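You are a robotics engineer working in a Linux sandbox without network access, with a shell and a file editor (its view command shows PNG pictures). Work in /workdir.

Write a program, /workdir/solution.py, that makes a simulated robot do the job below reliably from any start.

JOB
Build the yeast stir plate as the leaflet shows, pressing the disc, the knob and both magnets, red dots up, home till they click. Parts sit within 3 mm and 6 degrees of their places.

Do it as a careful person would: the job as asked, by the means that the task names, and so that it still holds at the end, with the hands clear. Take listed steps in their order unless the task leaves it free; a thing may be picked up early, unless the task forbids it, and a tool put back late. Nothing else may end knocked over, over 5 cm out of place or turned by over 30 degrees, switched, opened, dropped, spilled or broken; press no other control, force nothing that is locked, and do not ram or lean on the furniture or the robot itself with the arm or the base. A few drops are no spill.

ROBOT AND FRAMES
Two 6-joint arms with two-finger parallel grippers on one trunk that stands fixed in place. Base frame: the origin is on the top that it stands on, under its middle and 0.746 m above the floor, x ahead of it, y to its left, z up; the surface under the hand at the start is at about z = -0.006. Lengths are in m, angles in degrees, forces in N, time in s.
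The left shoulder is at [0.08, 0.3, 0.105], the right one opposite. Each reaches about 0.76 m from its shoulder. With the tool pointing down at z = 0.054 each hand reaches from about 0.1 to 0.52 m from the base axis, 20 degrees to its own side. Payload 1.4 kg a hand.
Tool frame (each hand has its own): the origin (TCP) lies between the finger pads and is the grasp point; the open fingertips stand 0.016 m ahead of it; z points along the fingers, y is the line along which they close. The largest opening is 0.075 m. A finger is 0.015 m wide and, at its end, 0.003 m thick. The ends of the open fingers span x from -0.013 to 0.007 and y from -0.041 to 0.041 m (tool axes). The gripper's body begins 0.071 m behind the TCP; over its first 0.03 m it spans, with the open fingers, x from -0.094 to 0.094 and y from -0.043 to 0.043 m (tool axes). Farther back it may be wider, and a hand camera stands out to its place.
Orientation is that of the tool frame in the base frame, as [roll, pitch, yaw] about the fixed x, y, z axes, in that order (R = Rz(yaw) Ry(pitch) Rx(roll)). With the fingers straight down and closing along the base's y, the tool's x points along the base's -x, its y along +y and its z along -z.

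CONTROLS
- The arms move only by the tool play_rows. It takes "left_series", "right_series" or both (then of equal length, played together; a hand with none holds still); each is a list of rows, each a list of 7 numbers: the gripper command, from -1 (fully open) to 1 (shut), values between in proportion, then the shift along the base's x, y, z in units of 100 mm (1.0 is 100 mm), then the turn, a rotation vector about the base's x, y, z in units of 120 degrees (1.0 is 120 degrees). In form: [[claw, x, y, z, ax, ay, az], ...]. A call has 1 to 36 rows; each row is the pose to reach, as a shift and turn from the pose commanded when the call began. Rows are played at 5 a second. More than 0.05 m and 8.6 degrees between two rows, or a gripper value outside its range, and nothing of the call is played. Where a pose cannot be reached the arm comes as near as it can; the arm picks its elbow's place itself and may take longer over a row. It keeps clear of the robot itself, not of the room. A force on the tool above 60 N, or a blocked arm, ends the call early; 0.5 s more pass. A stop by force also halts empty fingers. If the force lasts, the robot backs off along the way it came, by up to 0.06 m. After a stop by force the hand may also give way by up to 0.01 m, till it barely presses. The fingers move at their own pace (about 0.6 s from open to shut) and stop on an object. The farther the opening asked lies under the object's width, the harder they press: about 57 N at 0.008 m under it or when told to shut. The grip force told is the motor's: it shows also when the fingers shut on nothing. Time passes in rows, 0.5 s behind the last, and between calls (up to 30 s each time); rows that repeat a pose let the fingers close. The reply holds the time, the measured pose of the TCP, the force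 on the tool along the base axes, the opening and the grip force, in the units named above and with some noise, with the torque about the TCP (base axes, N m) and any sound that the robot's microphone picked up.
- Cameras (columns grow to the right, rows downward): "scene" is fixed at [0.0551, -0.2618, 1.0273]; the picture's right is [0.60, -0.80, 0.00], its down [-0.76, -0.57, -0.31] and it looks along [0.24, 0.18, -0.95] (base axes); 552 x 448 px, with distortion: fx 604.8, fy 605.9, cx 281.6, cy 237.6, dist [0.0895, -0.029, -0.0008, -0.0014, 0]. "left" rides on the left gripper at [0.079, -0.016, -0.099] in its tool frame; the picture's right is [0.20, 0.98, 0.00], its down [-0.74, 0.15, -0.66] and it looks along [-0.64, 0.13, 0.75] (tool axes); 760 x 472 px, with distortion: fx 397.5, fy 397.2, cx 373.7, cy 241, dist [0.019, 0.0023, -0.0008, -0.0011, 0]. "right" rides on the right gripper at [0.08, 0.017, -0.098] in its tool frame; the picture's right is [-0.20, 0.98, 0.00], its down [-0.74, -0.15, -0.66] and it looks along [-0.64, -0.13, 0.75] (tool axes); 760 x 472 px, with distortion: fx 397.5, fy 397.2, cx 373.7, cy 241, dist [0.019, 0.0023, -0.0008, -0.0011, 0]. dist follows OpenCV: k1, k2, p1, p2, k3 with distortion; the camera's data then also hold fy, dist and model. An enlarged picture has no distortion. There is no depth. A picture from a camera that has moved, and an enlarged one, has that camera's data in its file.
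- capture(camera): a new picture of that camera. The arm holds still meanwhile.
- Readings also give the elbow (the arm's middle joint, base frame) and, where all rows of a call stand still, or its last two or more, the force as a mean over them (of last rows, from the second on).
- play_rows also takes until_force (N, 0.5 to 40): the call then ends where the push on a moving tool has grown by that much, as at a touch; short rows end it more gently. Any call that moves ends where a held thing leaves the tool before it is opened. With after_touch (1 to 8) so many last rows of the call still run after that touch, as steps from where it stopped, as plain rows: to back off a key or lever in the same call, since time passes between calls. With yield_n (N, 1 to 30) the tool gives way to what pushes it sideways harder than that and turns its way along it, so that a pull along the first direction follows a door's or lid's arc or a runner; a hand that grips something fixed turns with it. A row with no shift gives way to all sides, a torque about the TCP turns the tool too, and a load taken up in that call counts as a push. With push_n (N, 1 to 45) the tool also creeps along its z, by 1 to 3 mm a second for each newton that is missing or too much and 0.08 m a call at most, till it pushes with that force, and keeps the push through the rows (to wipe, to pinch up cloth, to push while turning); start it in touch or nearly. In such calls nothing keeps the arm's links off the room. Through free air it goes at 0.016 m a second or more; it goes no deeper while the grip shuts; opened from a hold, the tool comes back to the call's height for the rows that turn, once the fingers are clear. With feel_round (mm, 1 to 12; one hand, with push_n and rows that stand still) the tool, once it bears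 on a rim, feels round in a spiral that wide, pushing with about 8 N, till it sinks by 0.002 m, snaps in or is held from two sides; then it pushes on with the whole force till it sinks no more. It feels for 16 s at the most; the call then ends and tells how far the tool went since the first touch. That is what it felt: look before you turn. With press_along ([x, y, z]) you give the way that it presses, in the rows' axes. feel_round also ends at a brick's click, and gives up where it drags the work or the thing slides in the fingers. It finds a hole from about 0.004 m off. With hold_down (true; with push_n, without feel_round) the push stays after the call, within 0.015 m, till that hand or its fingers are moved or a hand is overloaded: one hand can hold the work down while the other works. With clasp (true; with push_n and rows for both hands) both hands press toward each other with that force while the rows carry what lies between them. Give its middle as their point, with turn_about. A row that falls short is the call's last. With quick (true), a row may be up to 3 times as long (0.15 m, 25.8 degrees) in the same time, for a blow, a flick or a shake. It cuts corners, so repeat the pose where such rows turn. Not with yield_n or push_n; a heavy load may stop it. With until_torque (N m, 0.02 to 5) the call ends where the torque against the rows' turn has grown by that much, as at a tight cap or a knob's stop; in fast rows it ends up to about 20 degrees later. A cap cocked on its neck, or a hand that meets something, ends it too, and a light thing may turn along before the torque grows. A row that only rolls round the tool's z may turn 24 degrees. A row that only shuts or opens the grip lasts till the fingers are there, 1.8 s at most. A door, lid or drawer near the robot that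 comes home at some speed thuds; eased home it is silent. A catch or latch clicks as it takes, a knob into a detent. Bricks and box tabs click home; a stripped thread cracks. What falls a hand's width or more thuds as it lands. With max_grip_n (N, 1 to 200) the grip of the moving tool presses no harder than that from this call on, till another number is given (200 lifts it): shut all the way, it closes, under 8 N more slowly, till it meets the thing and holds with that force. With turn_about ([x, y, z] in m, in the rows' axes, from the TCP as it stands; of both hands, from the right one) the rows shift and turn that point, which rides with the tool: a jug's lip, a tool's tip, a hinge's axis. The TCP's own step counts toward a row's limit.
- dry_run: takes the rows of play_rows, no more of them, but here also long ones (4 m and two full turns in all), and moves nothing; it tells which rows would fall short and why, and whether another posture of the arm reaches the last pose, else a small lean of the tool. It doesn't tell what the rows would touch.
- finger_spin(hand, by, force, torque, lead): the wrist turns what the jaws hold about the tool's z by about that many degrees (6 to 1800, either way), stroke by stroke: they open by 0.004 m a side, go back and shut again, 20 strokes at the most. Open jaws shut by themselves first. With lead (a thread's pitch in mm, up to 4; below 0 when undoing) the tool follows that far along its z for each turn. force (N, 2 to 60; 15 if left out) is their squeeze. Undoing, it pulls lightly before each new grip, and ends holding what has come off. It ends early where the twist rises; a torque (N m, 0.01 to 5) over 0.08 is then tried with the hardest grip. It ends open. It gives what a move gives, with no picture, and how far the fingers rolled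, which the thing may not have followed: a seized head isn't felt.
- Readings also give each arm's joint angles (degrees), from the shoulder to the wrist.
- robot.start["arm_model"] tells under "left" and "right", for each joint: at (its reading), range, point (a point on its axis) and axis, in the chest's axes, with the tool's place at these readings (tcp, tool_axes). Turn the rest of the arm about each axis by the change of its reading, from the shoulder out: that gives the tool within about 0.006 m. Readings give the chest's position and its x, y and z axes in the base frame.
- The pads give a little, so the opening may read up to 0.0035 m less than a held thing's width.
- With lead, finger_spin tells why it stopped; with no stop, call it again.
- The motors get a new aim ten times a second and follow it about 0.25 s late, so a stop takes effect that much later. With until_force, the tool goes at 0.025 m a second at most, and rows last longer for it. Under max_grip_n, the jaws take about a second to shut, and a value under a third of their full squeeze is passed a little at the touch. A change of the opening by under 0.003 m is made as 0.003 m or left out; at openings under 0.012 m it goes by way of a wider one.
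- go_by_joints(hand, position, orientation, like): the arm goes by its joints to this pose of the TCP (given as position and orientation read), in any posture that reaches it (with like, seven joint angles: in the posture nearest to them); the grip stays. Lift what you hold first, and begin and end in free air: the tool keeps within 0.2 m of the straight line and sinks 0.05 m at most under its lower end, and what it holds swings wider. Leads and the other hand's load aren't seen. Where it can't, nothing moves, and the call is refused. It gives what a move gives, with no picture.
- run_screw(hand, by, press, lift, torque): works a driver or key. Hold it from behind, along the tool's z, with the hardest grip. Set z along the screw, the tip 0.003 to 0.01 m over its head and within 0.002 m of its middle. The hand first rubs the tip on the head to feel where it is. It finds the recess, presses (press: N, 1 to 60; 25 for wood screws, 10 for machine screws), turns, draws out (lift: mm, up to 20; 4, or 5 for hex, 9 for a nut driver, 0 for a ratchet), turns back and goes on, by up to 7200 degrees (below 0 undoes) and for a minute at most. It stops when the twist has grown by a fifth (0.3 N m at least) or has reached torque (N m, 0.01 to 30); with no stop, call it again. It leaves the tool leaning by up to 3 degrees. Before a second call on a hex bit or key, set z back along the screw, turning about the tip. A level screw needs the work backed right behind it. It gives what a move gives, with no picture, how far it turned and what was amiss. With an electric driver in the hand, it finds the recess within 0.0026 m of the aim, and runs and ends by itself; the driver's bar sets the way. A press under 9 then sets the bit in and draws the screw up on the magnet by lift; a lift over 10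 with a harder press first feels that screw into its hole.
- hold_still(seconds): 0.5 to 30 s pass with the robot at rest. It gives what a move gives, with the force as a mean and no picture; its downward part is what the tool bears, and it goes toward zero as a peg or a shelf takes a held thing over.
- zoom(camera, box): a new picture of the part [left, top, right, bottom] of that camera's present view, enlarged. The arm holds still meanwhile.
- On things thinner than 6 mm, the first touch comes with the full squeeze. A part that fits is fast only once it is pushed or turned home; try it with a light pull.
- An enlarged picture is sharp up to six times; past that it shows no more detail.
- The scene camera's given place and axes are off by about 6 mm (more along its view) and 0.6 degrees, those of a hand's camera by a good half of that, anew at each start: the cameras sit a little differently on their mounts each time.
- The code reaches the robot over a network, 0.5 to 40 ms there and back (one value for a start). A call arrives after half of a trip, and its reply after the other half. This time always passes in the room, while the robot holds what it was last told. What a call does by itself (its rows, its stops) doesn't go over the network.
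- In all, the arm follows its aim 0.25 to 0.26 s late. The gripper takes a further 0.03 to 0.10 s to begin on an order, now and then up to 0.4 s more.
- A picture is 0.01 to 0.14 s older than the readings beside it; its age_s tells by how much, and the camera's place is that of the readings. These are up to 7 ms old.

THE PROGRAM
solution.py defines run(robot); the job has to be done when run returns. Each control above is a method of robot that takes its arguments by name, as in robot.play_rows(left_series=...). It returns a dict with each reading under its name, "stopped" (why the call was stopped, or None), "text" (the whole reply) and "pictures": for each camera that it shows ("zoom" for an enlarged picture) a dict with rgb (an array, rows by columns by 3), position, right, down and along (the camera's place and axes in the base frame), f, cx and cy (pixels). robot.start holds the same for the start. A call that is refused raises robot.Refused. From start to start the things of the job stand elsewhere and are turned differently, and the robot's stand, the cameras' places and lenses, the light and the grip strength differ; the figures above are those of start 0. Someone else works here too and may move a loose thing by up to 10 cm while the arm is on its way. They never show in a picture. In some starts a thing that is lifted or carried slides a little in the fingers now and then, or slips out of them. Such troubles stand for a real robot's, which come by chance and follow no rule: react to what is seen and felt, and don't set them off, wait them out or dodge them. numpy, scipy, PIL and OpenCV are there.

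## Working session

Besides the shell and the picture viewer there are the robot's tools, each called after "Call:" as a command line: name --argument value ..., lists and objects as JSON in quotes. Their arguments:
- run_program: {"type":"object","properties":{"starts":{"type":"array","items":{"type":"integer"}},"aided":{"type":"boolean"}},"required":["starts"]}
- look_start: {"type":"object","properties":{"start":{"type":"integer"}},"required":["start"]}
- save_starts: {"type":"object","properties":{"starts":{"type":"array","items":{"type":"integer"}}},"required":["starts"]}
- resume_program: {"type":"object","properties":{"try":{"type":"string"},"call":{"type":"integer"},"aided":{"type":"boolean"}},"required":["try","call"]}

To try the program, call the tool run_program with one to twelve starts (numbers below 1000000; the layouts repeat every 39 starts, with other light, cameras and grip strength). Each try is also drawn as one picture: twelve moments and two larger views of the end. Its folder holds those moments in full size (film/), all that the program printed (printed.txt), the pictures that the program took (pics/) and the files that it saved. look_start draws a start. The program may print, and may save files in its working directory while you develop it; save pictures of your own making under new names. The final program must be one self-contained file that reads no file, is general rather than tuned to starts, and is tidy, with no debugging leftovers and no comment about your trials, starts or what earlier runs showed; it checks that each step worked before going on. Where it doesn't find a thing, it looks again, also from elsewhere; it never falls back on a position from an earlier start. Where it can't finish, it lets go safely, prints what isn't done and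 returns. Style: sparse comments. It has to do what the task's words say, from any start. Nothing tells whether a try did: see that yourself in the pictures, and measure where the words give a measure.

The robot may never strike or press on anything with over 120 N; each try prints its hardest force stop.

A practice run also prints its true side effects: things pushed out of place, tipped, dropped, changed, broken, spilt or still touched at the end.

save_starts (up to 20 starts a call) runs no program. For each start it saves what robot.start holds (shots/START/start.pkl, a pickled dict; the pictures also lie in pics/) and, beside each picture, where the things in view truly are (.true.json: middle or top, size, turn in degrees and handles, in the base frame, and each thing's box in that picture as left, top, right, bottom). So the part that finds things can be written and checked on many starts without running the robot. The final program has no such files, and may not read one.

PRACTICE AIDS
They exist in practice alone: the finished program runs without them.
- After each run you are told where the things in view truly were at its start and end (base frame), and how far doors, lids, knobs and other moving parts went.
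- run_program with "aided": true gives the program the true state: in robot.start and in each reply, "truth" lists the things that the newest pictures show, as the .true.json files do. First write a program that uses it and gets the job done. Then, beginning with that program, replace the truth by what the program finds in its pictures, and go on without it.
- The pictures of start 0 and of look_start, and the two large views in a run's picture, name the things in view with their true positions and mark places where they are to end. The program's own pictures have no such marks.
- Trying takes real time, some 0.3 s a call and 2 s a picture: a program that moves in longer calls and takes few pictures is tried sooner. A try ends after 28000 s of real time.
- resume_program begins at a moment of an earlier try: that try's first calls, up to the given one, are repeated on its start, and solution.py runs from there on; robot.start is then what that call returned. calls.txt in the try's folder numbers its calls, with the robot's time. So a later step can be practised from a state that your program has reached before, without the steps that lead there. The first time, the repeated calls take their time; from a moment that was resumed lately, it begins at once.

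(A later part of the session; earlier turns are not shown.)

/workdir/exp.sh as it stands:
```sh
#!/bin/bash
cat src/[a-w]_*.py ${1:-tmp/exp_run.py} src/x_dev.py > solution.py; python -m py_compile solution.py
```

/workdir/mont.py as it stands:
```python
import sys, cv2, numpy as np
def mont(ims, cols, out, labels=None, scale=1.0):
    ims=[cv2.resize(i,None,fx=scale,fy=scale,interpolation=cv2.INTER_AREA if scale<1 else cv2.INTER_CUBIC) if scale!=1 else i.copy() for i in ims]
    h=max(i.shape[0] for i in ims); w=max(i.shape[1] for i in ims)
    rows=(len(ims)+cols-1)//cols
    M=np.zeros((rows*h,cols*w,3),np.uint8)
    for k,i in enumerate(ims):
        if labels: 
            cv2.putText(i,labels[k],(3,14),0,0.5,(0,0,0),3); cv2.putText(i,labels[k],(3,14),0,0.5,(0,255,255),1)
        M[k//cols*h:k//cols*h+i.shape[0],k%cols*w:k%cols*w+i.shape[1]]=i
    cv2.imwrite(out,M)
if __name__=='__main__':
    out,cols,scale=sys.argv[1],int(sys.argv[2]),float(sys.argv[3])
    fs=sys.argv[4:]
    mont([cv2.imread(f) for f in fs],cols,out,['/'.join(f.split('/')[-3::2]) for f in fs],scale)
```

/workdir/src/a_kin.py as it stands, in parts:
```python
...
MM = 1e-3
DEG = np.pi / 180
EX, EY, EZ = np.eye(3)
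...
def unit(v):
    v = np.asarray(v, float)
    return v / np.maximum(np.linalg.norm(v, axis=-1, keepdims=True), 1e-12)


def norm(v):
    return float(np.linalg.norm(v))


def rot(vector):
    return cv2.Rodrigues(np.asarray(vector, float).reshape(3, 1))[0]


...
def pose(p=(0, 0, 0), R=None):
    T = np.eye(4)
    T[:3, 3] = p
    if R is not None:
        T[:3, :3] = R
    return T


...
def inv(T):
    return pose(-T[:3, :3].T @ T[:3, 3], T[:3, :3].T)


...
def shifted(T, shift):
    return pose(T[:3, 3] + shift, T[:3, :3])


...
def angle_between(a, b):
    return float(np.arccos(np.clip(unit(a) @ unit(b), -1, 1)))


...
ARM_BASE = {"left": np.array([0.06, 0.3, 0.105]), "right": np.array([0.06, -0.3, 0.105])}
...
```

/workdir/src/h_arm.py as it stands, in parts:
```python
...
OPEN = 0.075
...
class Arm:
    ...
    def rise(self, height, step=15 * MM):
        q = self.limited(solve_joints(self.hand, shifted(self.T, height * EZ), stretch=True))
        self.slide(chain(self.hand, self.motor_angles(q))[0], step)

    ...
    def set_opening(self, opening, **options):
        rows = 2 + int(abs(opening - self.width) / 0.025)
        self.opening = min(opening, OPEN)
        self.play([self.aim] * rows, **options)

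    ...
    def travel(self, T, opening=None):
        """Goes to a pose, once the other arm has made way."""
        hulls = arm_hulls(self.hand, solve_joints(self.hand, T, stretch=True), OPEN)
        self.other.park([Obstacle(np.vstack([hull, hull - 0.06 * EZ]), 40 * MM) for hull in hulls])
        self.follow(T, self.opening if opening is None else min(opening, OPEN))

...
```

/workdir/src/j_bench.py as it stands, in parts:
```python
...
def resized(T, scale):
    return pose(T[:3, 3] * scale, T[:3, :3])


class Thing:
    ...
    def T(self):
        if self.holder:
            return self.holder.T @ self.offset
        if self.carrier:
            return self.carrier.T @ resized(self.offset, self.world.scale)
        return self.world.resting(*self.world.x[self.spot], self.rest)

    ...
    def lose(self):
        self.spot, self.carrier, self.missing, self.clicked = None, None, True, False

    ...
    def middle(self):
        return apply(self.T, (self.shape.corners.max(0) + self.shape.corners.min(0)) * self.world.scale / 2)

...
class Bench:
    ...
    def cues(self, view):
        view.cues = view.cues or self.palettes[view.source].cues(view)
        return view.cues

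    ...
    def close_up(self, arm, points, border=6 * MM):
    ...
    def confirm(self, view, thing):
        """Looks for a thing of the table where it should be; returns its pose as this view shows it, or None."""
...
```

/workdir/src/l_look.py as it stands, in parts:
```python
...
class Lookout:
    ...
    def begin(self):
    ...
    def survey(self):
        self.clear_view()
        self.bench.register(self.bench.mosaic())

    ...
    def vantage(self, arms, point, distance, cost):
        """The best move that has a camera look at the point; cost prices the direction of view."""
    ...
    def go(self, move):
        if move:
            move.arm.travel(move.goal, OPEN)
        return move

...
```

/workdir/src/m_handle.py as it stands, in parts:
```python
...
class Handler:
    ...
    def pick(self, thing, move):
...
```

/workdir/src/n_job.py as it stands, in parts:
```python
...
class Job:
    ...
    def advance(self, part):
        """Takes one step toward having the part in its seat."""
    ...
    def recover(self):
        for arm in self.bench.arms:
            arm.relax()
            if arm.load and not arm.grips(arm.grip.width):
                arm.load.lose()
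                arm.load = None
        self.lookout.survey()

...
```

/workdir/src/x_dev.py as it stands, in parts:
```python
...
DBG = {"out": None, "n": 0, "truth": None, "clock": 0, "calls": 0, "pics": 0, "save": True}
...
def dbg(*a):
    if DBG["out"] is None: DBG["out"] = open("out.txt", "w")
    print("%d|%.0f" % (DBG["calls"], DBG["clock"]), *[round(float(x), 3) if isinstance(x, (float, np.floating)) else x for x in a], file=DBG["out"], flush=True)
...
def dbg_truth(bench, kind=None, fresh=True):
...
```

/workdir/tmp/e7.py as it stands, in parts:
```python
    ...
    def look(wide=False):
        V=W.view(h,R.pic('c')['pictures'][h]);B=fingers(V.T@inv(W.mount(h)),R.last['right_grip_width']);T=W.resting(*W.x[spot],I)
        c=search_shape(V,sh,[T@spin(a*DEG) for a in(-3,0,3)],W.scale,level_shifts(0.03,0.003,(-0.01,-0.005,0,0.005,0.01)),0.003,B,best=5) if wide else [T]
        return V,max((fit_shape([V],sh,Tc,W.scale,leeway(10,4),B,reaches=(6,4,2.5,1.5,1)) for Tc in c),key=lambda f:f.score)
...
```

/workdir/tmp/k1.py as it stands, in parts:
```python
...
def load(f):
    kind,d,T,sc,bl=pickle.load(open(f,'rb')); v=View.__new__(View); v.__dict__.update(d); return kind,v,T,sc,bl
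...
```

```bash
cd /workdir && cat src/b_cam.py src/e_world.py | sed -n 1,185p; grep -n "^def " src/a_kin.py
```

```text
# ----------------------------------------------------------------- cameras

class View:
    """One picture with its lens and the pose of its camera."""

    def __init__(self, picture):
        self.rgb = np.ascontiguousarray(picture["rgb"], dtype=np.uint8)
        self.size = np.array(self.rgb.shape[1::-1])
        self.focal = np.array([picture["f"], picture.get("fy", picture["f"])], float)
        self.centre = np.array([picture["cx"], picture["cy"]], float) - 0.5
        self.dist = np.array(picture.get("dist", np.zeros(5)), float)
        u, _, vt = np.linalg.svd(np.column_stack([picture["right"], picture["down"], picture["along"]]))
        self.T = pose(picture["position"], u @ vt)

    def pixels(self, local):
        z = np.maximum(local[..., 2], 1e-3)
        x, y = np.clip(local[..., 0] / z, -1.6, 1.6), np.clip(local[..., 1] / z, -1.6, 1.6)
        k1, k2, p1, p2, k3 = self.dist
        r2 = x * x + y * y
        gain = 1 + r2 * (k1 + r2 * (k2 + r2 * k3))
        u = x * gain + 2 * p1 * x * y + p2 * (r2 + 2 * x * x)
        v = y * gain + p1 * (r2 + 2 * y * y) + 2 * p2 * x * y
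        return np.stack([u, v], -1) * self.focal + self.centre

    def project(self, points):
        return self.pixels(apply(inv(self.T), points))

    def local_rays(self, uv):
        uv = np.asarray(uv, float)
        ray = np.concatenate([(uv - self.centre) / self.focal, np.ones(uv.shape[:-1] + (1,))], -1)
        for _ in range(4 if self.dist.any() else 0):
            ray[..., :2] -= (self.pixels(ray) - uv) / self.focal
        return ray

    def on_plane(self, uv, z):
        ray = self.local_rays(uv) @ self.T[:3, :3].T
        return self.T[:3, 3] + ray * ((z - self.T[2, 3]) / np.minimum(ray[..., 2:], -1e-3))

    def inside(self, uv, margin=0):
        return ((uv >= margin) & (uv <= self.size - 1 - margin)).all(-1)


# ------------------------------------------------- calibration of the room

def cross_matrix(v):
    return np.array([[0, -v[2], v[1]], [v[2], 0, -v[0]], [-v[1], v[0], 0]])


class World:
    """Least squares over all sightings: size of the kit, table height, errors of cameras and joints, places."""

    SCENE = slice(2, 8)
    JOINTS = {"left": slice(8, 14), "right": slice(26, 32)}
    SAG = {"left": slice(14, 20), "right": slice(32, 38)}
    MOUNT = {"left": slice(20, 26), "right": slice(38, 44)}
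    PLAY = np.radians([0.12, 0.1, 0.1, 0.2, 0.2, 0.2])

    def __init__(self, start):
        arm = [*np.radians([1.5, 1.5, 1.5, 3, 3, 3]), *np.radians([0.1, 2, 2, 5, 5, 0.1]),
               *[3 * MM] * 3, *[0.35 * DEG] * 3]
        self.doubt = np.array([0.06, 7 * MM, *[8 * MM] * 3, *[0.6 * DEG] * 3, *arm, *arm])
        self.usual = np.zeros(len(self.doubt))
        self.usual[:2] = 1, -0.005
        self.x = self.usual.copy()
        self.spread = np.diag(self.doubt ** 2)
        self.sightings = []
        self.given_mount = {h: inv(read_pose(start, h)) @ View(start["pictures"][h]).T for h in HANDS}

    @property
    def scale(self):
        return self.x[0]

    @property
    def table(self):
        return self.x[1]

    def mount(self, hand):
        given, error = self.given_mount[hand], self.x[self.MOUNT[hand]]
        return pose(given[:3, 3] + error[:3], rot(error[3:]) @ given[:3, :3])

    @staticmethod
    def levers(hand, q):
        _, points, axes = chain(hand, q)
        return (np.cross(EZ, points[5] + 0.05 * axes[5] - points) * axes).sum(1)

    def joint_error(self, hand, q):
        return self.x[self.JOINTS[hand]] + self.x[self.SAG[hand]] * self.levers(hand, q)

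    def true_joints(self, hand, read):
        q = solve_joints(hand, read, stretch=True)
        return q + self.joint_error(hand, q)

    def camera(self, source, given):
        if source == "scene":
            error = self.x[self.SCENE]
            return pose(given[:3, 3] + error[:3], rot(error[3:]) @ given[:3, :3])
        q = self.true_joints(source, given @ inv(self.given_mount[source]))
        return chain(source, q)[0] @ self.mount(source)

    def view(self, source, picture):
        view = View(picture)
        view.source, view.given = source, view.T
        view.T = self.camera(source, view.given)
        return view

    def new_spot(self, x, y, yaw, shift=50, turn=30):
        """A new place on the table, known so far within so many mm and degrees."""
        self.x, self.usual = np.append(self.x, [x, y, yaw]), np.append(self.usual, [x, y, yaw])
        self.doubt = np.append(self.doubt, [shift * MM, shift * MM, turn * DEG])
        self.spread = np.pad(self.spread, (0, 3))
        self.spread[-3:, -3:] = np.diag(self.doubt[-3:] ** 2)
        return slice(len(self.x) - 3, len(self.x))

    def resting(self, x, y, yaw, rest):
        """Pose of a thing on the table; rest tells how it lies there, at its nominal size."""
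        return flat_pose(x, y, self.table, yaw) @ pose(rest[:3, 3] * self.scale, rest[:3, :3])

    def note(self, view, fit, spot=None, rest=None, depth_doubt=0.004):
        """Adds a sighting of a thing on its spot or, with no spot, of the camera's own fingers or stand."""
        spread = np.linalg.inv((fit.information + leeway(100, 60))[:6, :6])
        ray = fit.T[:3, 3] - view.T[:3, 3]
        spread += np.diag([(0.3 * MM) ** 2] * 3 + [(0.2 * DEG) ** 2] * 3)
        spread[:3, :3] += np.outer(ray, ray) * depth_doubt ** 2
        seen = inv(view.T) @ fit.T
        seen[:3, 3] /= fit.scale
        self.sightings.append((view.source, view.given, seen, spread, spot, rest))

    def equations(self, source, given, seen, spread, spot, rest):
        J = np.zeros((6, len(self.x)))
        camera = self.camera(source, given)
        T = camera @ pose(seen[:3, 3] * (self.scale if spot else 1), seen[:3, :3])
        ray = T[:3, 3] - camera[:3, 3]
        swing = np.block([[np.eye(3), -cross_matrix(ray)], [np.zeros((3, 3)), np.eye(3)]])
        if source == "scene":
            J[:, self.SCENE] = swing
            if not spot:
                return J, np.concatenate(gap(np.eye(4), T)), spread + np.diag([MM ** 2] * 3 + [(0.2 * DEG) ** 2] * 3)
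        else:
            q = self.true_joints(source, given @ inv(self.given_mount[source]))
            tool, points, axes = chain(source, q)
            J[:, self.MOUNT[source]] = swing @ np.kron(np.eye(2), tool[:3, :3])
            if not spot:
                return J, np.concatenate(gap(tool, T)), spread
            joints = np.vstack([np.cross(axes, T[:3, 3] - points).T, axes.T])
            J[:, self.JOINTS[source]] = joints
            J[:, self.SAG[source]] = joints * self.levers(source, q)
            spread = spread + (joints * self.PLAY ** 2) @ joints.T
        model = self.resting(*self.x[spot], rest)
        offset = model[:3, 3] - [*self.x[spot][:2], self.table]
        J[:3, 0], J[2, 1] = ray - offset, -1
        J[:, spot] = -np.column_stack([[*EX, 0, 0, 0], [*EY, 0, 0, 0], [*np.cross(EZ, offset), *EZ]])
        return J, np.concatenate(gap(model, T)), spread

    def expected_spread(self, view, spot, rest):
        """Covariance of the pose at which this view should show a thing."""
        seen = inv(view.T) @ self.resting(*self.x[spot], rest)
        seen[:3, 3] /= self.scale
        floor = np.diag([(0.5 * MM) ** 2] * 3 + [(0.2 * DEG) ** 2] * 3)
        J, _, play = self.equations(view.source, view.given, seen, floor, spot, rest)
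        return J @ self.spread @ J.T + play

    def solve(self, rounds=3):
        """Returns how badly the sightings disagree, as a sum of squares that levels off for outliers."""
        for k in range(rounds):
            H, g = np.diag(self.doubt ** -2.0), (self.usual - self.x) / self.doubt ** 2
            strain = g @ (self.usual - self.x)
            for sighting in self.sightings:
                J, misfit, spread = self.equations(*sighting)
                weight = np.linalg.inv(spread)
                squares = misfit @ weight @ misfit
                strain += 25 * np.log1p(squares / 25)
                if k or sighting is not self.sightings[-1]:
                    weight /= 1 + squares / 25
                H += J.T @ weight @ J
                g -= J.T @ weight @ misfit
            self.spread = np.linalg.inv(H)
            self.x = self.x + self.spread @ g
        return strain
21:def unit(v):
26:def norm(v):
30:def rot(vector):
34:def rotvec(R):
38:def pose(p=(0, 0, 0), R=None):
46:def spin(angle, axis=EZ):
50:def flat_pose(x, y, z, yaw):
54:def inv(T):
58:def apply(T, points):
62:def shifted(T, shift):
66:def yaw_of(T):
70:def wrap(angle, period=2 * np.pi):
74:def angle_between(a, b):
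78:def gap(A, B):
83:def blend(A, B, t):
88:def stepped(A, B, step, angle):
106:def joints_from_reading(hand, angles):
111:def read_pose(reply, hand):
116:def chain(hand, q):
132:def solve_joints(hand, T, stretch=False):
151:def joint_margin(q):
155:def pointing_down(yaw, tilt=0.0):
```

```bash
cd /workdir && cat > tmp/exp_run.py <<'E'


def run(robot):
    job = Job(robot); bench, plan, look = job.bench, job.plan, job.lookout
    look.begin()
    for _ in range(5):
        try:
            job.advance(bench.board)
        except Replan: pass
        except Setback: job.recover()
        if bench.board.fitted: break
    fan = bench.fan
    rng = np.random.default_rng(int(abs(bench.case.T[0, 3]) * 1e7) % 1000)
    class Done(Exception): pass
    def put_in(part, move):
        job.handler.pick(part, move)
        arm = move.arm
        goal = shifted(bench.case.T @ resized(move.goal, bench.world.scale) @ inv(part.offset), 55 * MM * EZ)
        back = unit((arm.T[:3, 3] - goal[:3, 3]) * [1, 1, 0]); d = rng.uniform(0.01, 0.075)
        goal = pose(goal[:3, 3] + back * d, rot(EZ * rng.uniform(-0.4, 0.4)) @ goal[:3, :3])
        arm.travel(goal)
        part.fell_at = part.middle()
        arm.set_opening(OPEN); arm.load = None; part.lose()
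        dbg("DROPPED", d)
        arm.rise(0.04)
        raise Done
    job.put_in = put_in
    for _ in range(6):
        try: job.advance(fan)
        except Replan: pass
        except Setback: job.recover()
        except Done: break
    look.survey()
    point, views = np.array([*fan.fell_at[:2], bench.world.table + 0.025]), []
    arm = min(bench.arms, key=lambda a: abs(norm(point - ARM_BASE[a.hand]) - 0.35))
    for side, slope in ((0, 12), (-90, 25), (90, 25)):
        outward = rot(EZ * side * DEG) @ unit((point - ARM_BASE[arm.hand]) * [1, 1, 0])
        wanted = np.sin(slope * DEG) * outward - np.cos(slope * DEG) * EZ
        if look.go(look.vantage([arm], point, 0.24, lambda ray: 5 * angle_between(ray, wanted))):
            view = bench.close_up(arm, point[None], 0.07)
            seen = bench.confirm(view, bench.case)
            if seen is not None: view.T = bench.case.T @ inv(seen) @ view.T
            bench.cues(view)
            views.append({k: getattr(view, k) for k in ("rgb", "size", "focal", "centre", "dist", "T", "mask", "robot", "cues")})
    dbg_truth(bench)
    others = [(t.kind, t.T) for t in bench.others(fan)]
    pickle.dump(dict(views=views, others=others, scale=bench.world.scale, table=bench.world.table, point=point, truth=DBG["truth"]), open("fall.pkl", "wb"))
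    dbg("FAN", fan.missing, [x for x in DBG["truth"] if x["name"] == "fan"])
E
./exp.sh
```

```text
(no output)
```

Call:
run_program --starts '[39,40,41,42,43,44,45,46,48,50]' --aided true

```text
start 39: the program did not end by itself; ended at 13 s after 15 calls; force stops 0; side effects: none; picture: runs/033_start39/film.png
truly, at the start (base frame, m): stir plate case middle [0.297, -0.174, 0.019], turned -79.0 degrees; speed board middle [0.218, 0.037, 0.018], turned -109.0 degrees; fan middle [0.259, -0.06, 0.006], turned -34.0 degrees; stir plate top middle [0.401, -0.325, 0.004], turned -22.0 degrees; magnet disc middle [0.35, 0.171, 0.0], turned 162.0 degrees; magnet middle [0.419, -0.136, 0.0], turned 3.0 degrees; magnet middle [0.368, -0.002, 0.0], turned -71.0 degrees; speed knob middle [0.372, -0.46, 0.004], turned 28.0 degrees; leaflet middle [0.576, -0.078, 0.118], turned -86.0 degrees; dried wort tub middle [0.578, 0.565, 0.064], turned -83.0 degrees; slotted block middle [0.218, 0.037, 0.002], turned -109.0 degrees
truly, at the end (base frame, m): stir plate case middle [0.297, -0.174, 0.019], turned -79.0 degrees; speed board middle [0.218, 0.037, 0.018], turned -109.0 degrees; fan middle [0.259, -0.06, 0.006], turned -34.0 degrees; stir plate top middle [0.401, -0.325, 0.004], turned -22.0 degrees; magnet disc middle [0.35, 0.171, 0.0], turned 162.0 degrees; magnet middle [0.419, -0.136, 0.0], turned 3.0 degrees; magnet middle [0.368, -0.002, 0.0], turned -71.0 degrees; speed knob middle [0.372, -0.46, 0.004], turned 28.0 degrees; dried wort tub middle [0.578, 0.565, 0.064], turned -83.0 degrees; slotted block middle [0.218, 0.037, 0.002], turned -109.0 degrees

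start 40: the program ran to its end; ended at 196 s after 130 calls; force stops 0; side effects: none; picture: runs/033_start40/film.png
truly, at the start (base frame, m): stir plate case middle [0.284, -0.153, 0.017], turned -71.0 degrees; speed board middle [0.296, 0.041, 0.016], turned -96.0 degrees; fan middle [0.184, 0.002, 0.004], turned -22.0 degrees; stir plate top middle [0.434, -0.43, 0.002], turned 99.0 degrees; magnet disc middle [0.408, 0.11, -0.002], turned 103.0 degrees; magnet middle [0.429, -0.246, -0.002], turned 72.0 degrees; magnet middle [0.316, 0.168, -0.002], turned -145.0 degrees; speed knob middle [0.32, -0.362, 0.002], turned 84.0 degrees; slotted block middle [0.296, 0.041, 0.0], turned -96.0 degrees; leaflet middle [0.633, -0.005, 0.128], turned -82.0 degrees; dried wort tub middle [0.605, 0.632, 0.072], turned -84.0 degrees
truly, at the end (base frame, m): stir plate case middle [0.284, -0.153, 0.017], turned -71.0 degrees; speed board middle [0.352, -0.129, 0.016], turned -71.0 degrees; fan middle [0.266, -0.095, 0.054], turned 17.0 degrees; stir plate top middle [0.434, -0.43, 0.002], turned 99.0 degrees; magnet disc middle [0.408, 0.11, -0.002], turned 103.0 degrees; magnet middle [0.316, 0.168, -0.002], turned -145.0 degrees; speed knob middle [0.32, -0.362, 0.002], turned 84.0 degrees; slotted block middle [0.295, 0.041, 0.0], turned -96.0 degrees; leaflet middle [0.633, -0.005, 0.128], turned -82.0 degrees

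start 41: the program ran to its end; ended at 192 s after 132 calls; force stops 0; side effects: none; picture: runs/033_start41/film.png
truly, at the start (base frame, m): stir plate case middle [0.228, -0.035, 0.018], turned 138.0 degrees; speed board middle [0.409, 0.071, 0.017], turned -87.0 degrees; fan middle [0.427, -0.13, 0.005], turned 1.0 degrees; stir plate top middle [0.197, -0.263, 0.004], turned -174.0 degrees; magnet disc middle [0.183, 0.168, 0.0], turned 77.0 degrees; magnet middle [0.115, 0.2, 0.0], turned -170.0 degrees; magnet middle [0.312, 0.22, 0.0], turned -87.0 degrees; speed knob middle [0.399, -0.285, 0.003], turned 144.0 degrees; slotted block middle [0.409, 0.071, 0.002], turned -87.0 degrees; leaflet middle [0.64, 0.009, 0.122], turned -90.0 degrees
truly, at the end (base frame, m): stir plate case middle [0.228, -0.035, 0.018], turned 138.0 degrees; speed board middle [0.182, -0.085, 0.017], turned -42.0 degrees; fan middle [0.225, -0.051, 0.029], turned -44.0 degrees; stir plate top middle [0.197, -0.263, 0.004], turned -174.0 degrees; magnet disc middle [0.183, 0.168, 0.0], turned 77.0 degrees; magnet middle [0.115, 0.2, 0.0], turned -170.0 degrees; magnet middle [0.312, 0.22, 0.0], turned -87.0 degrees; speed knob middle [0.399, -0.285, 0.003], turned 144.0 degrees; slotted block middle [0.409, 0.07, 0.002], turned -87.0 degrees; leaflet middle [0.64, 0.009, 0.122], turned -90.0 degrees

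start 42: the program ran to its end; ended at 195 s after 138 calls; force stops 0; side effects: none; picture: runs/033_start42/film.png
truly, at the start (base frame, m): stir plate case middle [0.178, -0.021, 0.023], turned 101.0 degrees; speed board middle [0.32, 0.152, 0.022], turned -53.0 degrees; fan middle [0.241, 0.294, 0.009], turned -84.0 degrees; stir plate top middle [0.24, -0.249, 0.008], turned -1.0 degrees; magnet disc middle [0.405, 0.35, 0.003], turned -96.0 degrees; magnet middle [0.425, -0.035, 0.003], turned -151.0 degrees; magnet middle [0.393, 0.135, 0.003], turned -41.0 degrees; speed knob middle [0.357, -0.213, 0.007], turned 109.0 degrees; slotted block middle [0.32, 0.152, 0.006], turned -53.0 degrees; leaflet middle [0.625, -0.039, 0.127], turned -87.0 degrees
truly, at the end (base frame, m): stir plate case middle [0.178, -0.021, 0.023], turned 101.0 degrees; speed board middle [0.103, -0.034, 0.022], turned -80.0 degrees; fan middle [0.175, -0.016, 0.033], turned 8.0 degrees; stir plate top middle [0.24, -0.249, 0.008], turned -1.0 degrees; magnet disc middle [0.405, 0.35, 0.003], turned -96.0 degrees; magnet middle [0.425, -0.035, 0.003], turned -151.0 degrees; magnet middle [0.393, 0.135, 0.003], turned -41.0 degrees; speed knob middle [0.357, -0.213, 0.007], turned 109.0 degrees; slotted block middle [0.32, 0.152, 0.006], turned -53.0 degrees; leaflet middle [0.625, -0.039, 0.127], turned -87.0 degrees

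start 43: the program ran to its end; ended at 163 s after 126 calls; force stops 0; side effects: none; picture: runs/033_start43/film.png
truly, at the start (base frame, m): stir plate case middle [0.282, -0.18, 0.019], turned 35.0 degrees; speed board middle [0.372, 0.045, 0.018], turned -96.0 degrees; fan middle [0.454, -0.047, 0.006], turned -112.0 degrees; stir plate top middle [0.375, -0.409, 0.005], turned 31.0 degrees; magnet disc middle [0.245, 0.153, 0.001], turned 1.0 degrees; magnet middle [0.474, 0.108, 0.001], turned -32.0 degrees; speed knob middle [0.434, -0.164, 0.004], turned 118.0 degrees; slotted block middle [0.372, 0.045, 0.003], turned -96.0 degrees; leaflet middle [0.621, -0.111, 0.118], turned -88.0 degrees
truly, at the end (base frame, m): stir plate case middle [0.282, -0.181, 0.019], turned 35.0 degrees; speed board middle [0.241, -0.124, 0.018], turned -145.0 degrees; fan middle [0.271, -0.157, 0.028], turned -145.0 degrees; stir plate top middle [0.375, -0.409, 0.005], turned 31.0 degrees; magnet disc middle [0.245, 0.153, 0.001], turned 1.0 degrees; magnet middle [0.301, -0.048, 0.001], turned -10.0 degrees; magnet middle [0.474, 0.108, 0.001], turned -32.0 degrees; speed knob middle [0.434, -0.164, 0.004], turned 118.0 degrees; slotted block middle [0.371, 0.045, 0.003], turned -96.0 degrees; leaflet middle [0.621, -0.111, 0.118], turned -88.0 degrees

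start 44: the program ran to its end; ended at 185 s after 141 calls; force stops 0; side effects: none; picture: runs/033_start44/film.png
truly, at the start (base frame, m): stir plate case middle [0.28, -0.171, 0.022], turned 71.0 degrees; speed board middle [0.422, -0.084, 0.021], turned -84.0 degrees; fan middle [0.371, 0.203, 0.01], turned 97.0 degrees; stir plate top middle [0.312, -0.447, 0.008], turned -92.0 degrees; magnet disc middle [0.248, 0.108, 0.004], turned -104.0 degrees; magnet middle [0.288, -0.022, 0.004], turned 86.0 degrees; magnet middle [0.169, 0.044, 0.004], turned 148.0 degrees; speed knob middle [0.426, -0.453, 0.007], turned -99.0 degrees; slotted block middle [0.422, -0.084, 0.006], turned -84.0 degrees; leaflet middle [0.611, -0.081, 0.137], turned -98.0 degrees; dried wort tub middle [0.717, 0.506, 0.07], turned -92.0 degrees
truly, at the end (base frame, m): stir plate case middle [0.28, -0.171, 0.022], turned 71.0 degrees; speed board middle [0.216, -0.148, 0.021], turned -109.0 degrees; fan middle [0.256, -0.158, 0.031], turned 161.0 degrees; stir plate top middle [0.312, -0.447, 0.008], turned -92.0 degrees; magnet disc middle [0.248, 0.108, 0.004], turned -104.0 degrees; magnet middle [0.288, -0.022, 0.004], turned 86.0 degrees; magnet middle [0.169, 0.044, 0.004], turned 148.0 degrees; speed knob middle [0.426, -0.453, 0.007], turned -99.0 degrees; slotted block middle [0.422, -0.084, 0.006], turned -84.0 degrees; leaflet middle [0.611, -0.081, 0.137], turned -98.0 degrees

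start 45: the program ran to its end; ended at 214 s after 157 calls; force stops 0; side effects: none; picture: runs/033_start45/film.png
truly, at the start (base frame, m): stir plate case middle [0.452, -0.162, 0.014], turned 152.0 degrees; speed board middle [0.374, 0.064, 0.014], turned -43.0 degrees; fan middle [0.173, 0.022, 0.002], turned -131.0 degrees; stir plate top middle [0.59, 0.017, 0.0], turned 98.0 degrees; magnet disc middle [0.287, -0.029, -0.004], turned 35.0 degrees; magnet middle [0.243, 0.12, -0.004], turned 143.0 degrees; magnet middle [0.314, -0.094, -0.004], turned 87.0 degrees; speed knob middle [0.784, -0.123, 0.0], turned -27.0 degrees; leaflet middle [0.51, 0.273, 0.118], turned -22.0 degrees; slotted block middle [0.374, 0.064, -0.002], turned -43.0 degrees
truly, at the end (base frame, m): stir plate case middle [0.452, -0.162, 0.014], turned 152.0 degrees; speed board middle [0.419, -0.221, 0.014], turned -28.0 degrees; fan middle [0.435, -0.182, 0.023], turned -118.0 degrees; stir plate top middle [0.59, 0.017, 0.0], turned 98.0 degrees; magnet disc middle [0.287, -0.029, -0.004], turned 35.0 degrees; magnet middle [0.243, 0.12, -0.004], turned 143.0 degrees; magnet middle [0.314, -0.094, -0.004], turned 87.0 degrees; speed knob middle [0.784, -0.123, 0.0], turned -27.0 degrees; slotted block middle [0.374, 0.063, -0.002], turned -44.0 degrees; leaflet middle [0.51, 0.273, 0.118], turned -22.0 degrees

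start 46: the program ran to its end; ended at 176 s after 134 calls; force stops 0; side effects: none; picture: runs/033_start46/film.png
truly, at the start (base frame, m): stir plate case middle [0.287, 0.04, 0.025], turned 87.0 degrees; speed board middle [0.287, 0.214, 0.024], turned -57.0 degrees; fan middle [0.384, 0.33, 0.011], turned 158.0 degrees; stir plate top middle [0.497, -0.321, 0.01], turned 10.0 degrees; magnet disc middle [0.235, 0.348, 0.006], turned -170.0 degrees; magnet middle [0.11, 0.054, 0.005], turned 74.0 degrees; magnet middle [0.348, 0.253, 0.005], turned 113.0 degrees; speed knob middle [0.391, -0.071, 0.009], turned 143.0 degrees; slotted block middle [0.287, 0.214, 0.008], turned -57.0 degrees; leaflet middle [0.628, 0.094, 0.131], turned -72.0 degrees
truly, at the end (base frame, m): stir plate case middle [0.287, 0.04, 0.025], turned 87.0 degrees; speed board middle [0.214, 0.043, 0.024], turned -93.0 degrees; fan middle [0.29, 0.102, 0.061], turned -171.0 degrees; stir plate top middle [0.497, -0.321, 0.01], turned 10.0 degrees; magnet disc middle [0.235, 0.348, 0.006], turned -170.0 degrees; magnet middle [0.11, 0.054, 0.005], turned 74.0 degrees; magnet middle [0.348, 0.253, 0.005], turned 113.0 degrees; speed knob middle [0.391, -0.071, 0.009], turned 143.0 degrees; slotted block middle [0.287, 0.214, 0.008], turned -56.0 degrees; leaflet middle [0.628, 0.094, 0.131], turned -72.0 degrees

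start 48: the program ran to its end; ended at 232 s after 171 calls; force stops 0; side effects: none; picture: runs/033_start48/film.png
truly, at the start (base frame, m): stir plate case middle [0.442, -0.117, 0.02], turned -59.0 degrees; speed board middle [0.267, -0.164, 0.019], turned -58.0 degrees; fan middle [0.293, 0.008, 0.007], turned -44.0 degrees; stir plate top middle [0.454, -0.377, 0.006], turned -25.0 degrees; magnet disc middle [0.202, 0.05, 0.002], turned 147.0 degrees; magnet middle [0.166, -0.028, 0.002], turned 178.0 degrees; magnet middle [0.324, 0.1, 0.002], turned 76.0 degrees; speed knob middle [0.593, -0.252, 0.005], turned -26.0 degrees; slotted block middle [0.267, -0.164, 0.004], turned -58.0 degrees; leaflet middle [0.552, 0.093, 0.131], turned -36.0 degrees
truly, at the end (base frame, m): stir plate case middle [0.4, -0.128, 0.02], turned -79.0 degrees; speed board middle [0.465, -0.114, 0.019], turned 101.0 degrees; fan middle [0.417, -0.114, 0.028], turned -161.0 degrees; stir plate top middle [0.454, -0.377, 0.006], turned -25.0 degrees; magnet disc middle [0.202, 0.05, 0.002], turned 147.0 degrees; magnet middle [0.166, -0.028, 0.002], turned 178.0 degrees; magnet middle [0.324, 0.1, 0.002], turned 76.0 degrees; speed knob middle [0.593, -0.252, 0.005], turned -26.0 degrees; slotted block middle [0.266, -0.165, 0.004], turned -58.0 degrees; leaflet middle [0.552, 0.093, 0.131], turned -36.0 degrees

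start 50: the program ran to its end; ended at 181 s after 125 calls; force stops 0; side effects: none; picture: runs/033_start50/film.png
truly, at the start (base frame, m): stir plate case middle [0.267, -0.107, 0.02], turned 99.0 degrees; speed board middle [0.376, 0.058, 0.019], turned -60.0 degrees; fan middle [0.263, 0.184, 0.007], turned -1.0 degrees; stir plate top middle [0.395, -0.315, 0.005], turned 67.0 degrees; magnet disc middle [0.461, -0.112, 0.001], turned 49.0 degrees; magnet middle [0.287, 0.003, 0.0], turned 9.0 degrees; magnet middle [0.444, 0.095, 0.0], turned 14.0 degrees; speed knob middle [0.321, -0.469, 0.004], turned 108.0 degrees; slotted block middle [0.376, 0.058, 0.003], turned -60.0 degrees; leaflet middle [0.644, -0.121, 0.133], turned -88.0 degrees; dried wort tub middle [0.622, 0.62, 0.069], turned -84.0 degrees
truly, at the end (base frame, m): stir plate case middle [0.267, -0.107, 0.02], turned 99.0 degrees; speed board middle [0.195, -0.117, 0.019], turned -81.0 degrees; fan middle [0.246, -0.105, 0.029], turned -171.0 degrees; stir plate top middle [0.395, -0.315, 0.005], turned 67.0 degrees; magnet disc middle [0.461, -0.112, 0.001], turned 49.0 degrees; magnet middle [0.287, 0.003, 0.0], turned 9.0 degrees; speed knob middle [0.321, -0.469, 0.004], turned 108.0 degrees; slotted block middle [0.377, 0.059, 0.003], turned -60.0 degrees; leaflet middle [0.644, -0.121, 0.133], turned -88.0 degrees
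```

```bash
cd /workdir && grep -v "^ " runs/033_start39/out.txt | cut -c1-200 | head -8; grep -h "leaflet" runs/03[23]*/out.txt | awk '{print $NF}' | tr '\n' ' '; echo; for d in runs/033_start4* runs/033_start50; do echo $d $(grep -E "DROPPED" $d/out.txt) $(grep TRUTH $d/out.txt | tail -1 | grep -o "fan.*"); done; python - <<'E'
import pickle,glob,cv2,numpy as np
rows=[]
for f in sorted(glob.glob('/workdir/runs/033_*/fall.pkl')):
    d=pickle.load(open(f,'rb'))
    v=d['views'][0]
    rows.append(cv2.resize((255*(v['rgb'][...,::-1]/255.)**0.65).astype(np.uint8),(456,283)))
cv2.imwrite('/workdir/tmp/m.jpg',np.vstack([np.hstack(rows[i:i+3]) for i in (0,3,6)]))
E
ls runs/033_start39/pics | head -8; python mont.py tmp/m2.jpg 3 0.8 $(ls runs/033_start39/pics/*scene.png | head -3)
```

```text
0|0 leaflet [ 0.47 -0.08 -1.51  0.39] 0.951
0|0 fingers left 0.927 [-2.63 -5.19 -8.7 ]
0|0 fingers right 0.884 [-3.11  4.23  3.08]
3|6 leaflet [ 0.47 -0.08 -1.51  0.39] 0.944
14|12 stand 0.81 163.652 [-15.6    6.58  -4.9 ] [-1.23  0.11 -0.37]
15|12 leaflet [ 0.49 -0.09 -1.51  0.39] 0.949
15|12 register scene
15|12   fit f001 case 0.86 n517 1.0
0.931 0.934 0.955 0.954 0.959 0.953 0.947 0.947 0.953 0.949 0.948 0.948 0.925 0.957 0.954 0.954 0.897 0.959 0.957 0.957 0.959 0.951 0.951 0.951 0.964 0.958 0.956 0.956 0.958 0.96 0.962 0.962 0.848 0.933 0.92 0.928 0.951 0.944 0.949 0.951 0.933 0.928 0.928 0.965 0.957 0.953 0.954 0.961 0.961 0.963 0.963 0.918 0.612 0.702 0.723 0.947 0.929 0.934 0.934 0.612 0.848 0.858 0.859 0.957 0.956 0.946 0.947 0.936 0.917 0.924 0.924 0.942 0.913 0.913 0.931 
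runs/033_start40 112|162 DROPPED 0.065 fan(-60.7,-23.1 z50.0 yaw88 tilt0)
runs/033_start41 114|162 DROPPED 0.047 fan(-9.0,-10.2 z6.4 yaw178 tilt29)
runs/033_start42 119|164 DROPPED 0.051 fan(5.3,-23.1 z6.7 yaw-93 tilt40)
runs/033_start43 108|136 DROPPED 0.047 fan(4.9,1.9 z6.2 yaw-180 tilt40)
runs/033_start44 123|153 DROPPED 0.036 fan(4.7,3.2 z6.3 yaw90 tilt40)
runs/033_start45 139|180 DROPPED 0.016 fan(5.9,2.1 z5.3 yaw90 tilt40)
runs/033_start46 116|152 DROPPED 0.066 fan(62.0,-24.8 z50.0 yaw102 tilt0)
runs/033_start48 153|202 DROPPED 0.037 fan(-11.4,-4.0 z6.5 yaw-82 tilt40)
runs/033_start50 107|149 DROPPED 0.016 fan(5.2,-4.9 z5.9 yaw90 tilt40)
000_left.json
000_left.png
000_right.json
000_right.png
000_scene.json
000_scene.png
004_scene.json
004_scene.png
```

View /workdir/tmp/m.jpg

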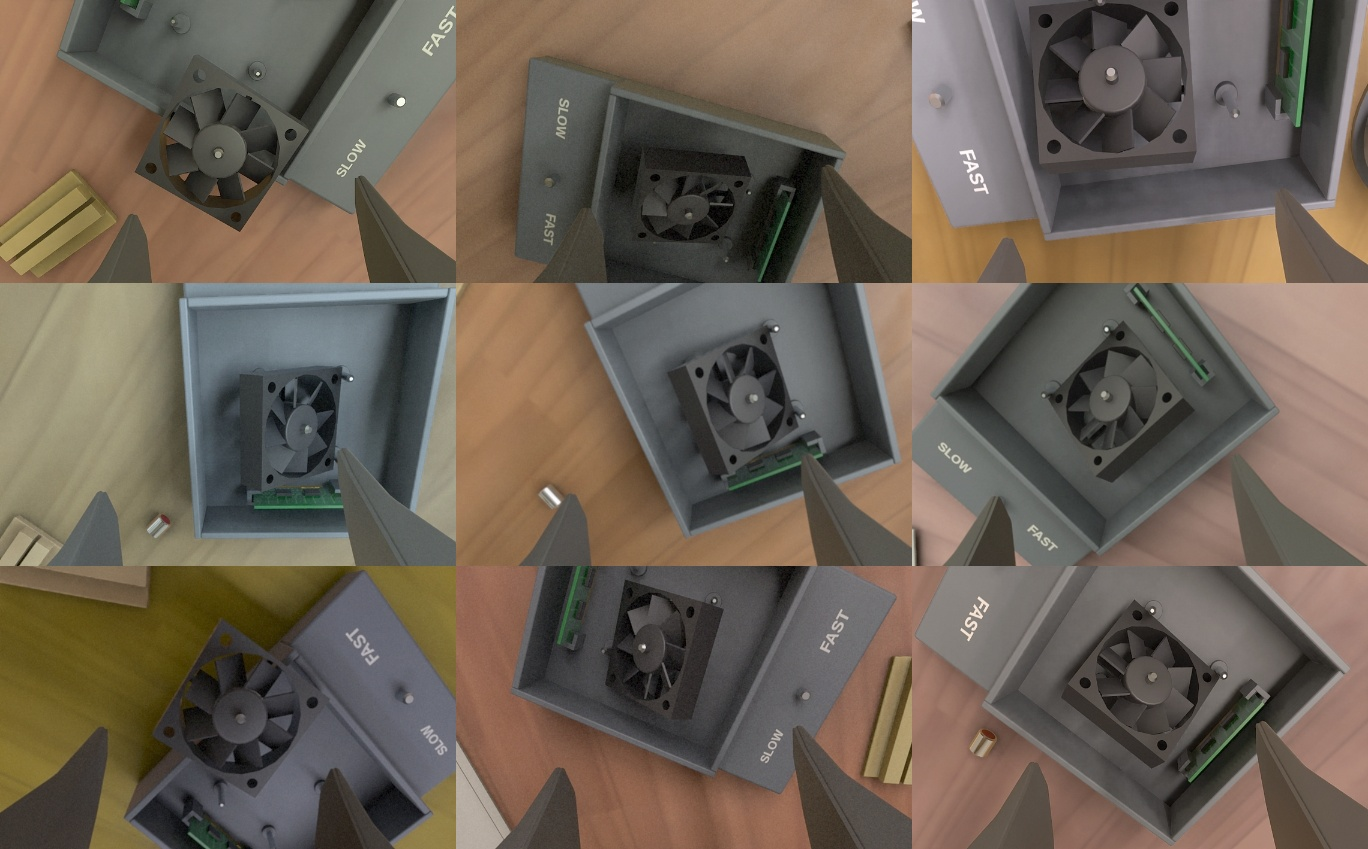

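```bash
cd /workdir && cat runs/033_start39/printed.txt | tail -20; tail -5 runs/033_start39/out.txt; tail -3 runs/033_start39/calls.txt; ls -la runs/033_start39 | head -20; free -m; df -h /workdir /tmp | tail -2; du -sh runs
```

```text
15|12   fit f001 case 0.86 n517 1.0
15|12   fit f002 top 0.97 n310 1.0
15|12   fit f003 fan 0.86 n224 0.962
15|12   fit f004 block 0.84 n251 0.764
15|12   fit f005 disc 0.96 n173 1.0
13 12.0 s zoom
14 12.0 s zoom
15 12.5 s capture
total 1164
drwxr-xr-x  4 agent agent   4096 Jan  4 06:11 .
drwxr-xr-x 89 agent agent   4096 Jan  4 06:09 ..
-rw-r--r--  1 agent agent    238 Jan  1  1970 calls.txt
-rw-r--r--  1 agent agent  51191 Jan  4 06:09 f001_case.jpg
-rw-r--r--  1 agent agent  39226 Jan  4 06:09 f002_top.jpg
-rw-r--r--  1 agent agent  39856 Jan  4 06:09 f003_fan.jpg
-rw-r--r--  1 agent agent  35601 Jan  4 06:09 f004_block.jpg
-rw-r--r--  1 agent agent  29528 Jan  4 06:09 f005_disc.jpg
drwxr-xr-x  2 agent agent   4096 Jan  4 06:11 film
-rw-r--r--  1 agent agent 835261 Jan  1  1970 film.png
-rw-r--r--  1 agent agent    493 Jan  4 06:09 out.txt
drwxr-xr-x  2 agent agent   4096 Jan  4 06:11 pics
-rw-r--r--  1 agent agent      0 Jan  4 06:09 printed.txt
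-rw-r--r--  1 agent agent 126684 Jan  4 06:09 solution.py
               total        used        free      shared  buff/cache   available
Mem:            3984         368        3047          13         797        3616
Swap:              0           0           0
/dev/vda        252G  5.9G   76G   8% /
/dev/vda        252G  5.9G   76G   8% /
4.2G	runs
```

```bash
cd /workdir && echo "[$PYTHONPATH]"; cat > py.sh <<'E'
#!/bin/bash
cd /workdir; export OMP_NUM_THREADS=1 OPENBLAS_NUM_THREADS=1; PYTHONPATH=/workdir:$PYTHONPATH python "$@"
E
chmod +x py.sh; ./py.sh tmp/mem.py 033_start39 | cut -c1-200
```

```text
   RSS import 98 peak 100 cpu 0.4
   RSS bench 100 peak 100 cpu 0.4
0|0 leaflet [ 0.47 -0.08 -1.51  0.39] 0.951
   RSS leaflet 102 peak 173 cpu 2.2
   RSS mosaic 168 peak 199 cpu 2.5
[1574 1278]
0|0 stand 0.81 163.652 [-15.6    6.58  -4.9 ] [-1.23  0.11 -0.37]
   RSS stand 196 peak 199 cpu 2.7
   RSS colours 211 peak 211 cpu 2.8
   RSS cues 273 peak 273 cpu 2.9
{'green': 'float32', 'grey': 'float32', 'slate': 'float32', 'white': 'float32', 'black': 'float32', 'red': 'float32', 'orange': 'float32', 'redness': 'float32'}
0|0 register scene
0|0   fit  case 0.86 n517 1.0
0|0   fit  top 0.97 n310 1.0
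0|0   fit  fan 0.86 n224 0.962
0|0   fit  block 0.84 n251 0.764
0|0   fit  disc 0.96 n173 1.0
0|0   fit  knob 0.89 n124 1.0
0|0   magnet  [ 0.42 -0.14] k 0 0.93 rival 0.91 lying 0.93 up 0.29
0|0   magnet  [ 0.37 -0.  ] k 29 0.94 rival 0.83 lying 0.94 up 0.34
0|0   state s=0.970 z=-5.4 case@300,-175 top@405,-327 fan@262,-61 block@221,35 board@221,35 disc@354,170 knob@375,-462 magnet@423,-138 magnet@371,-4
   RSS register 416 peak 539 cpu 7.5
```

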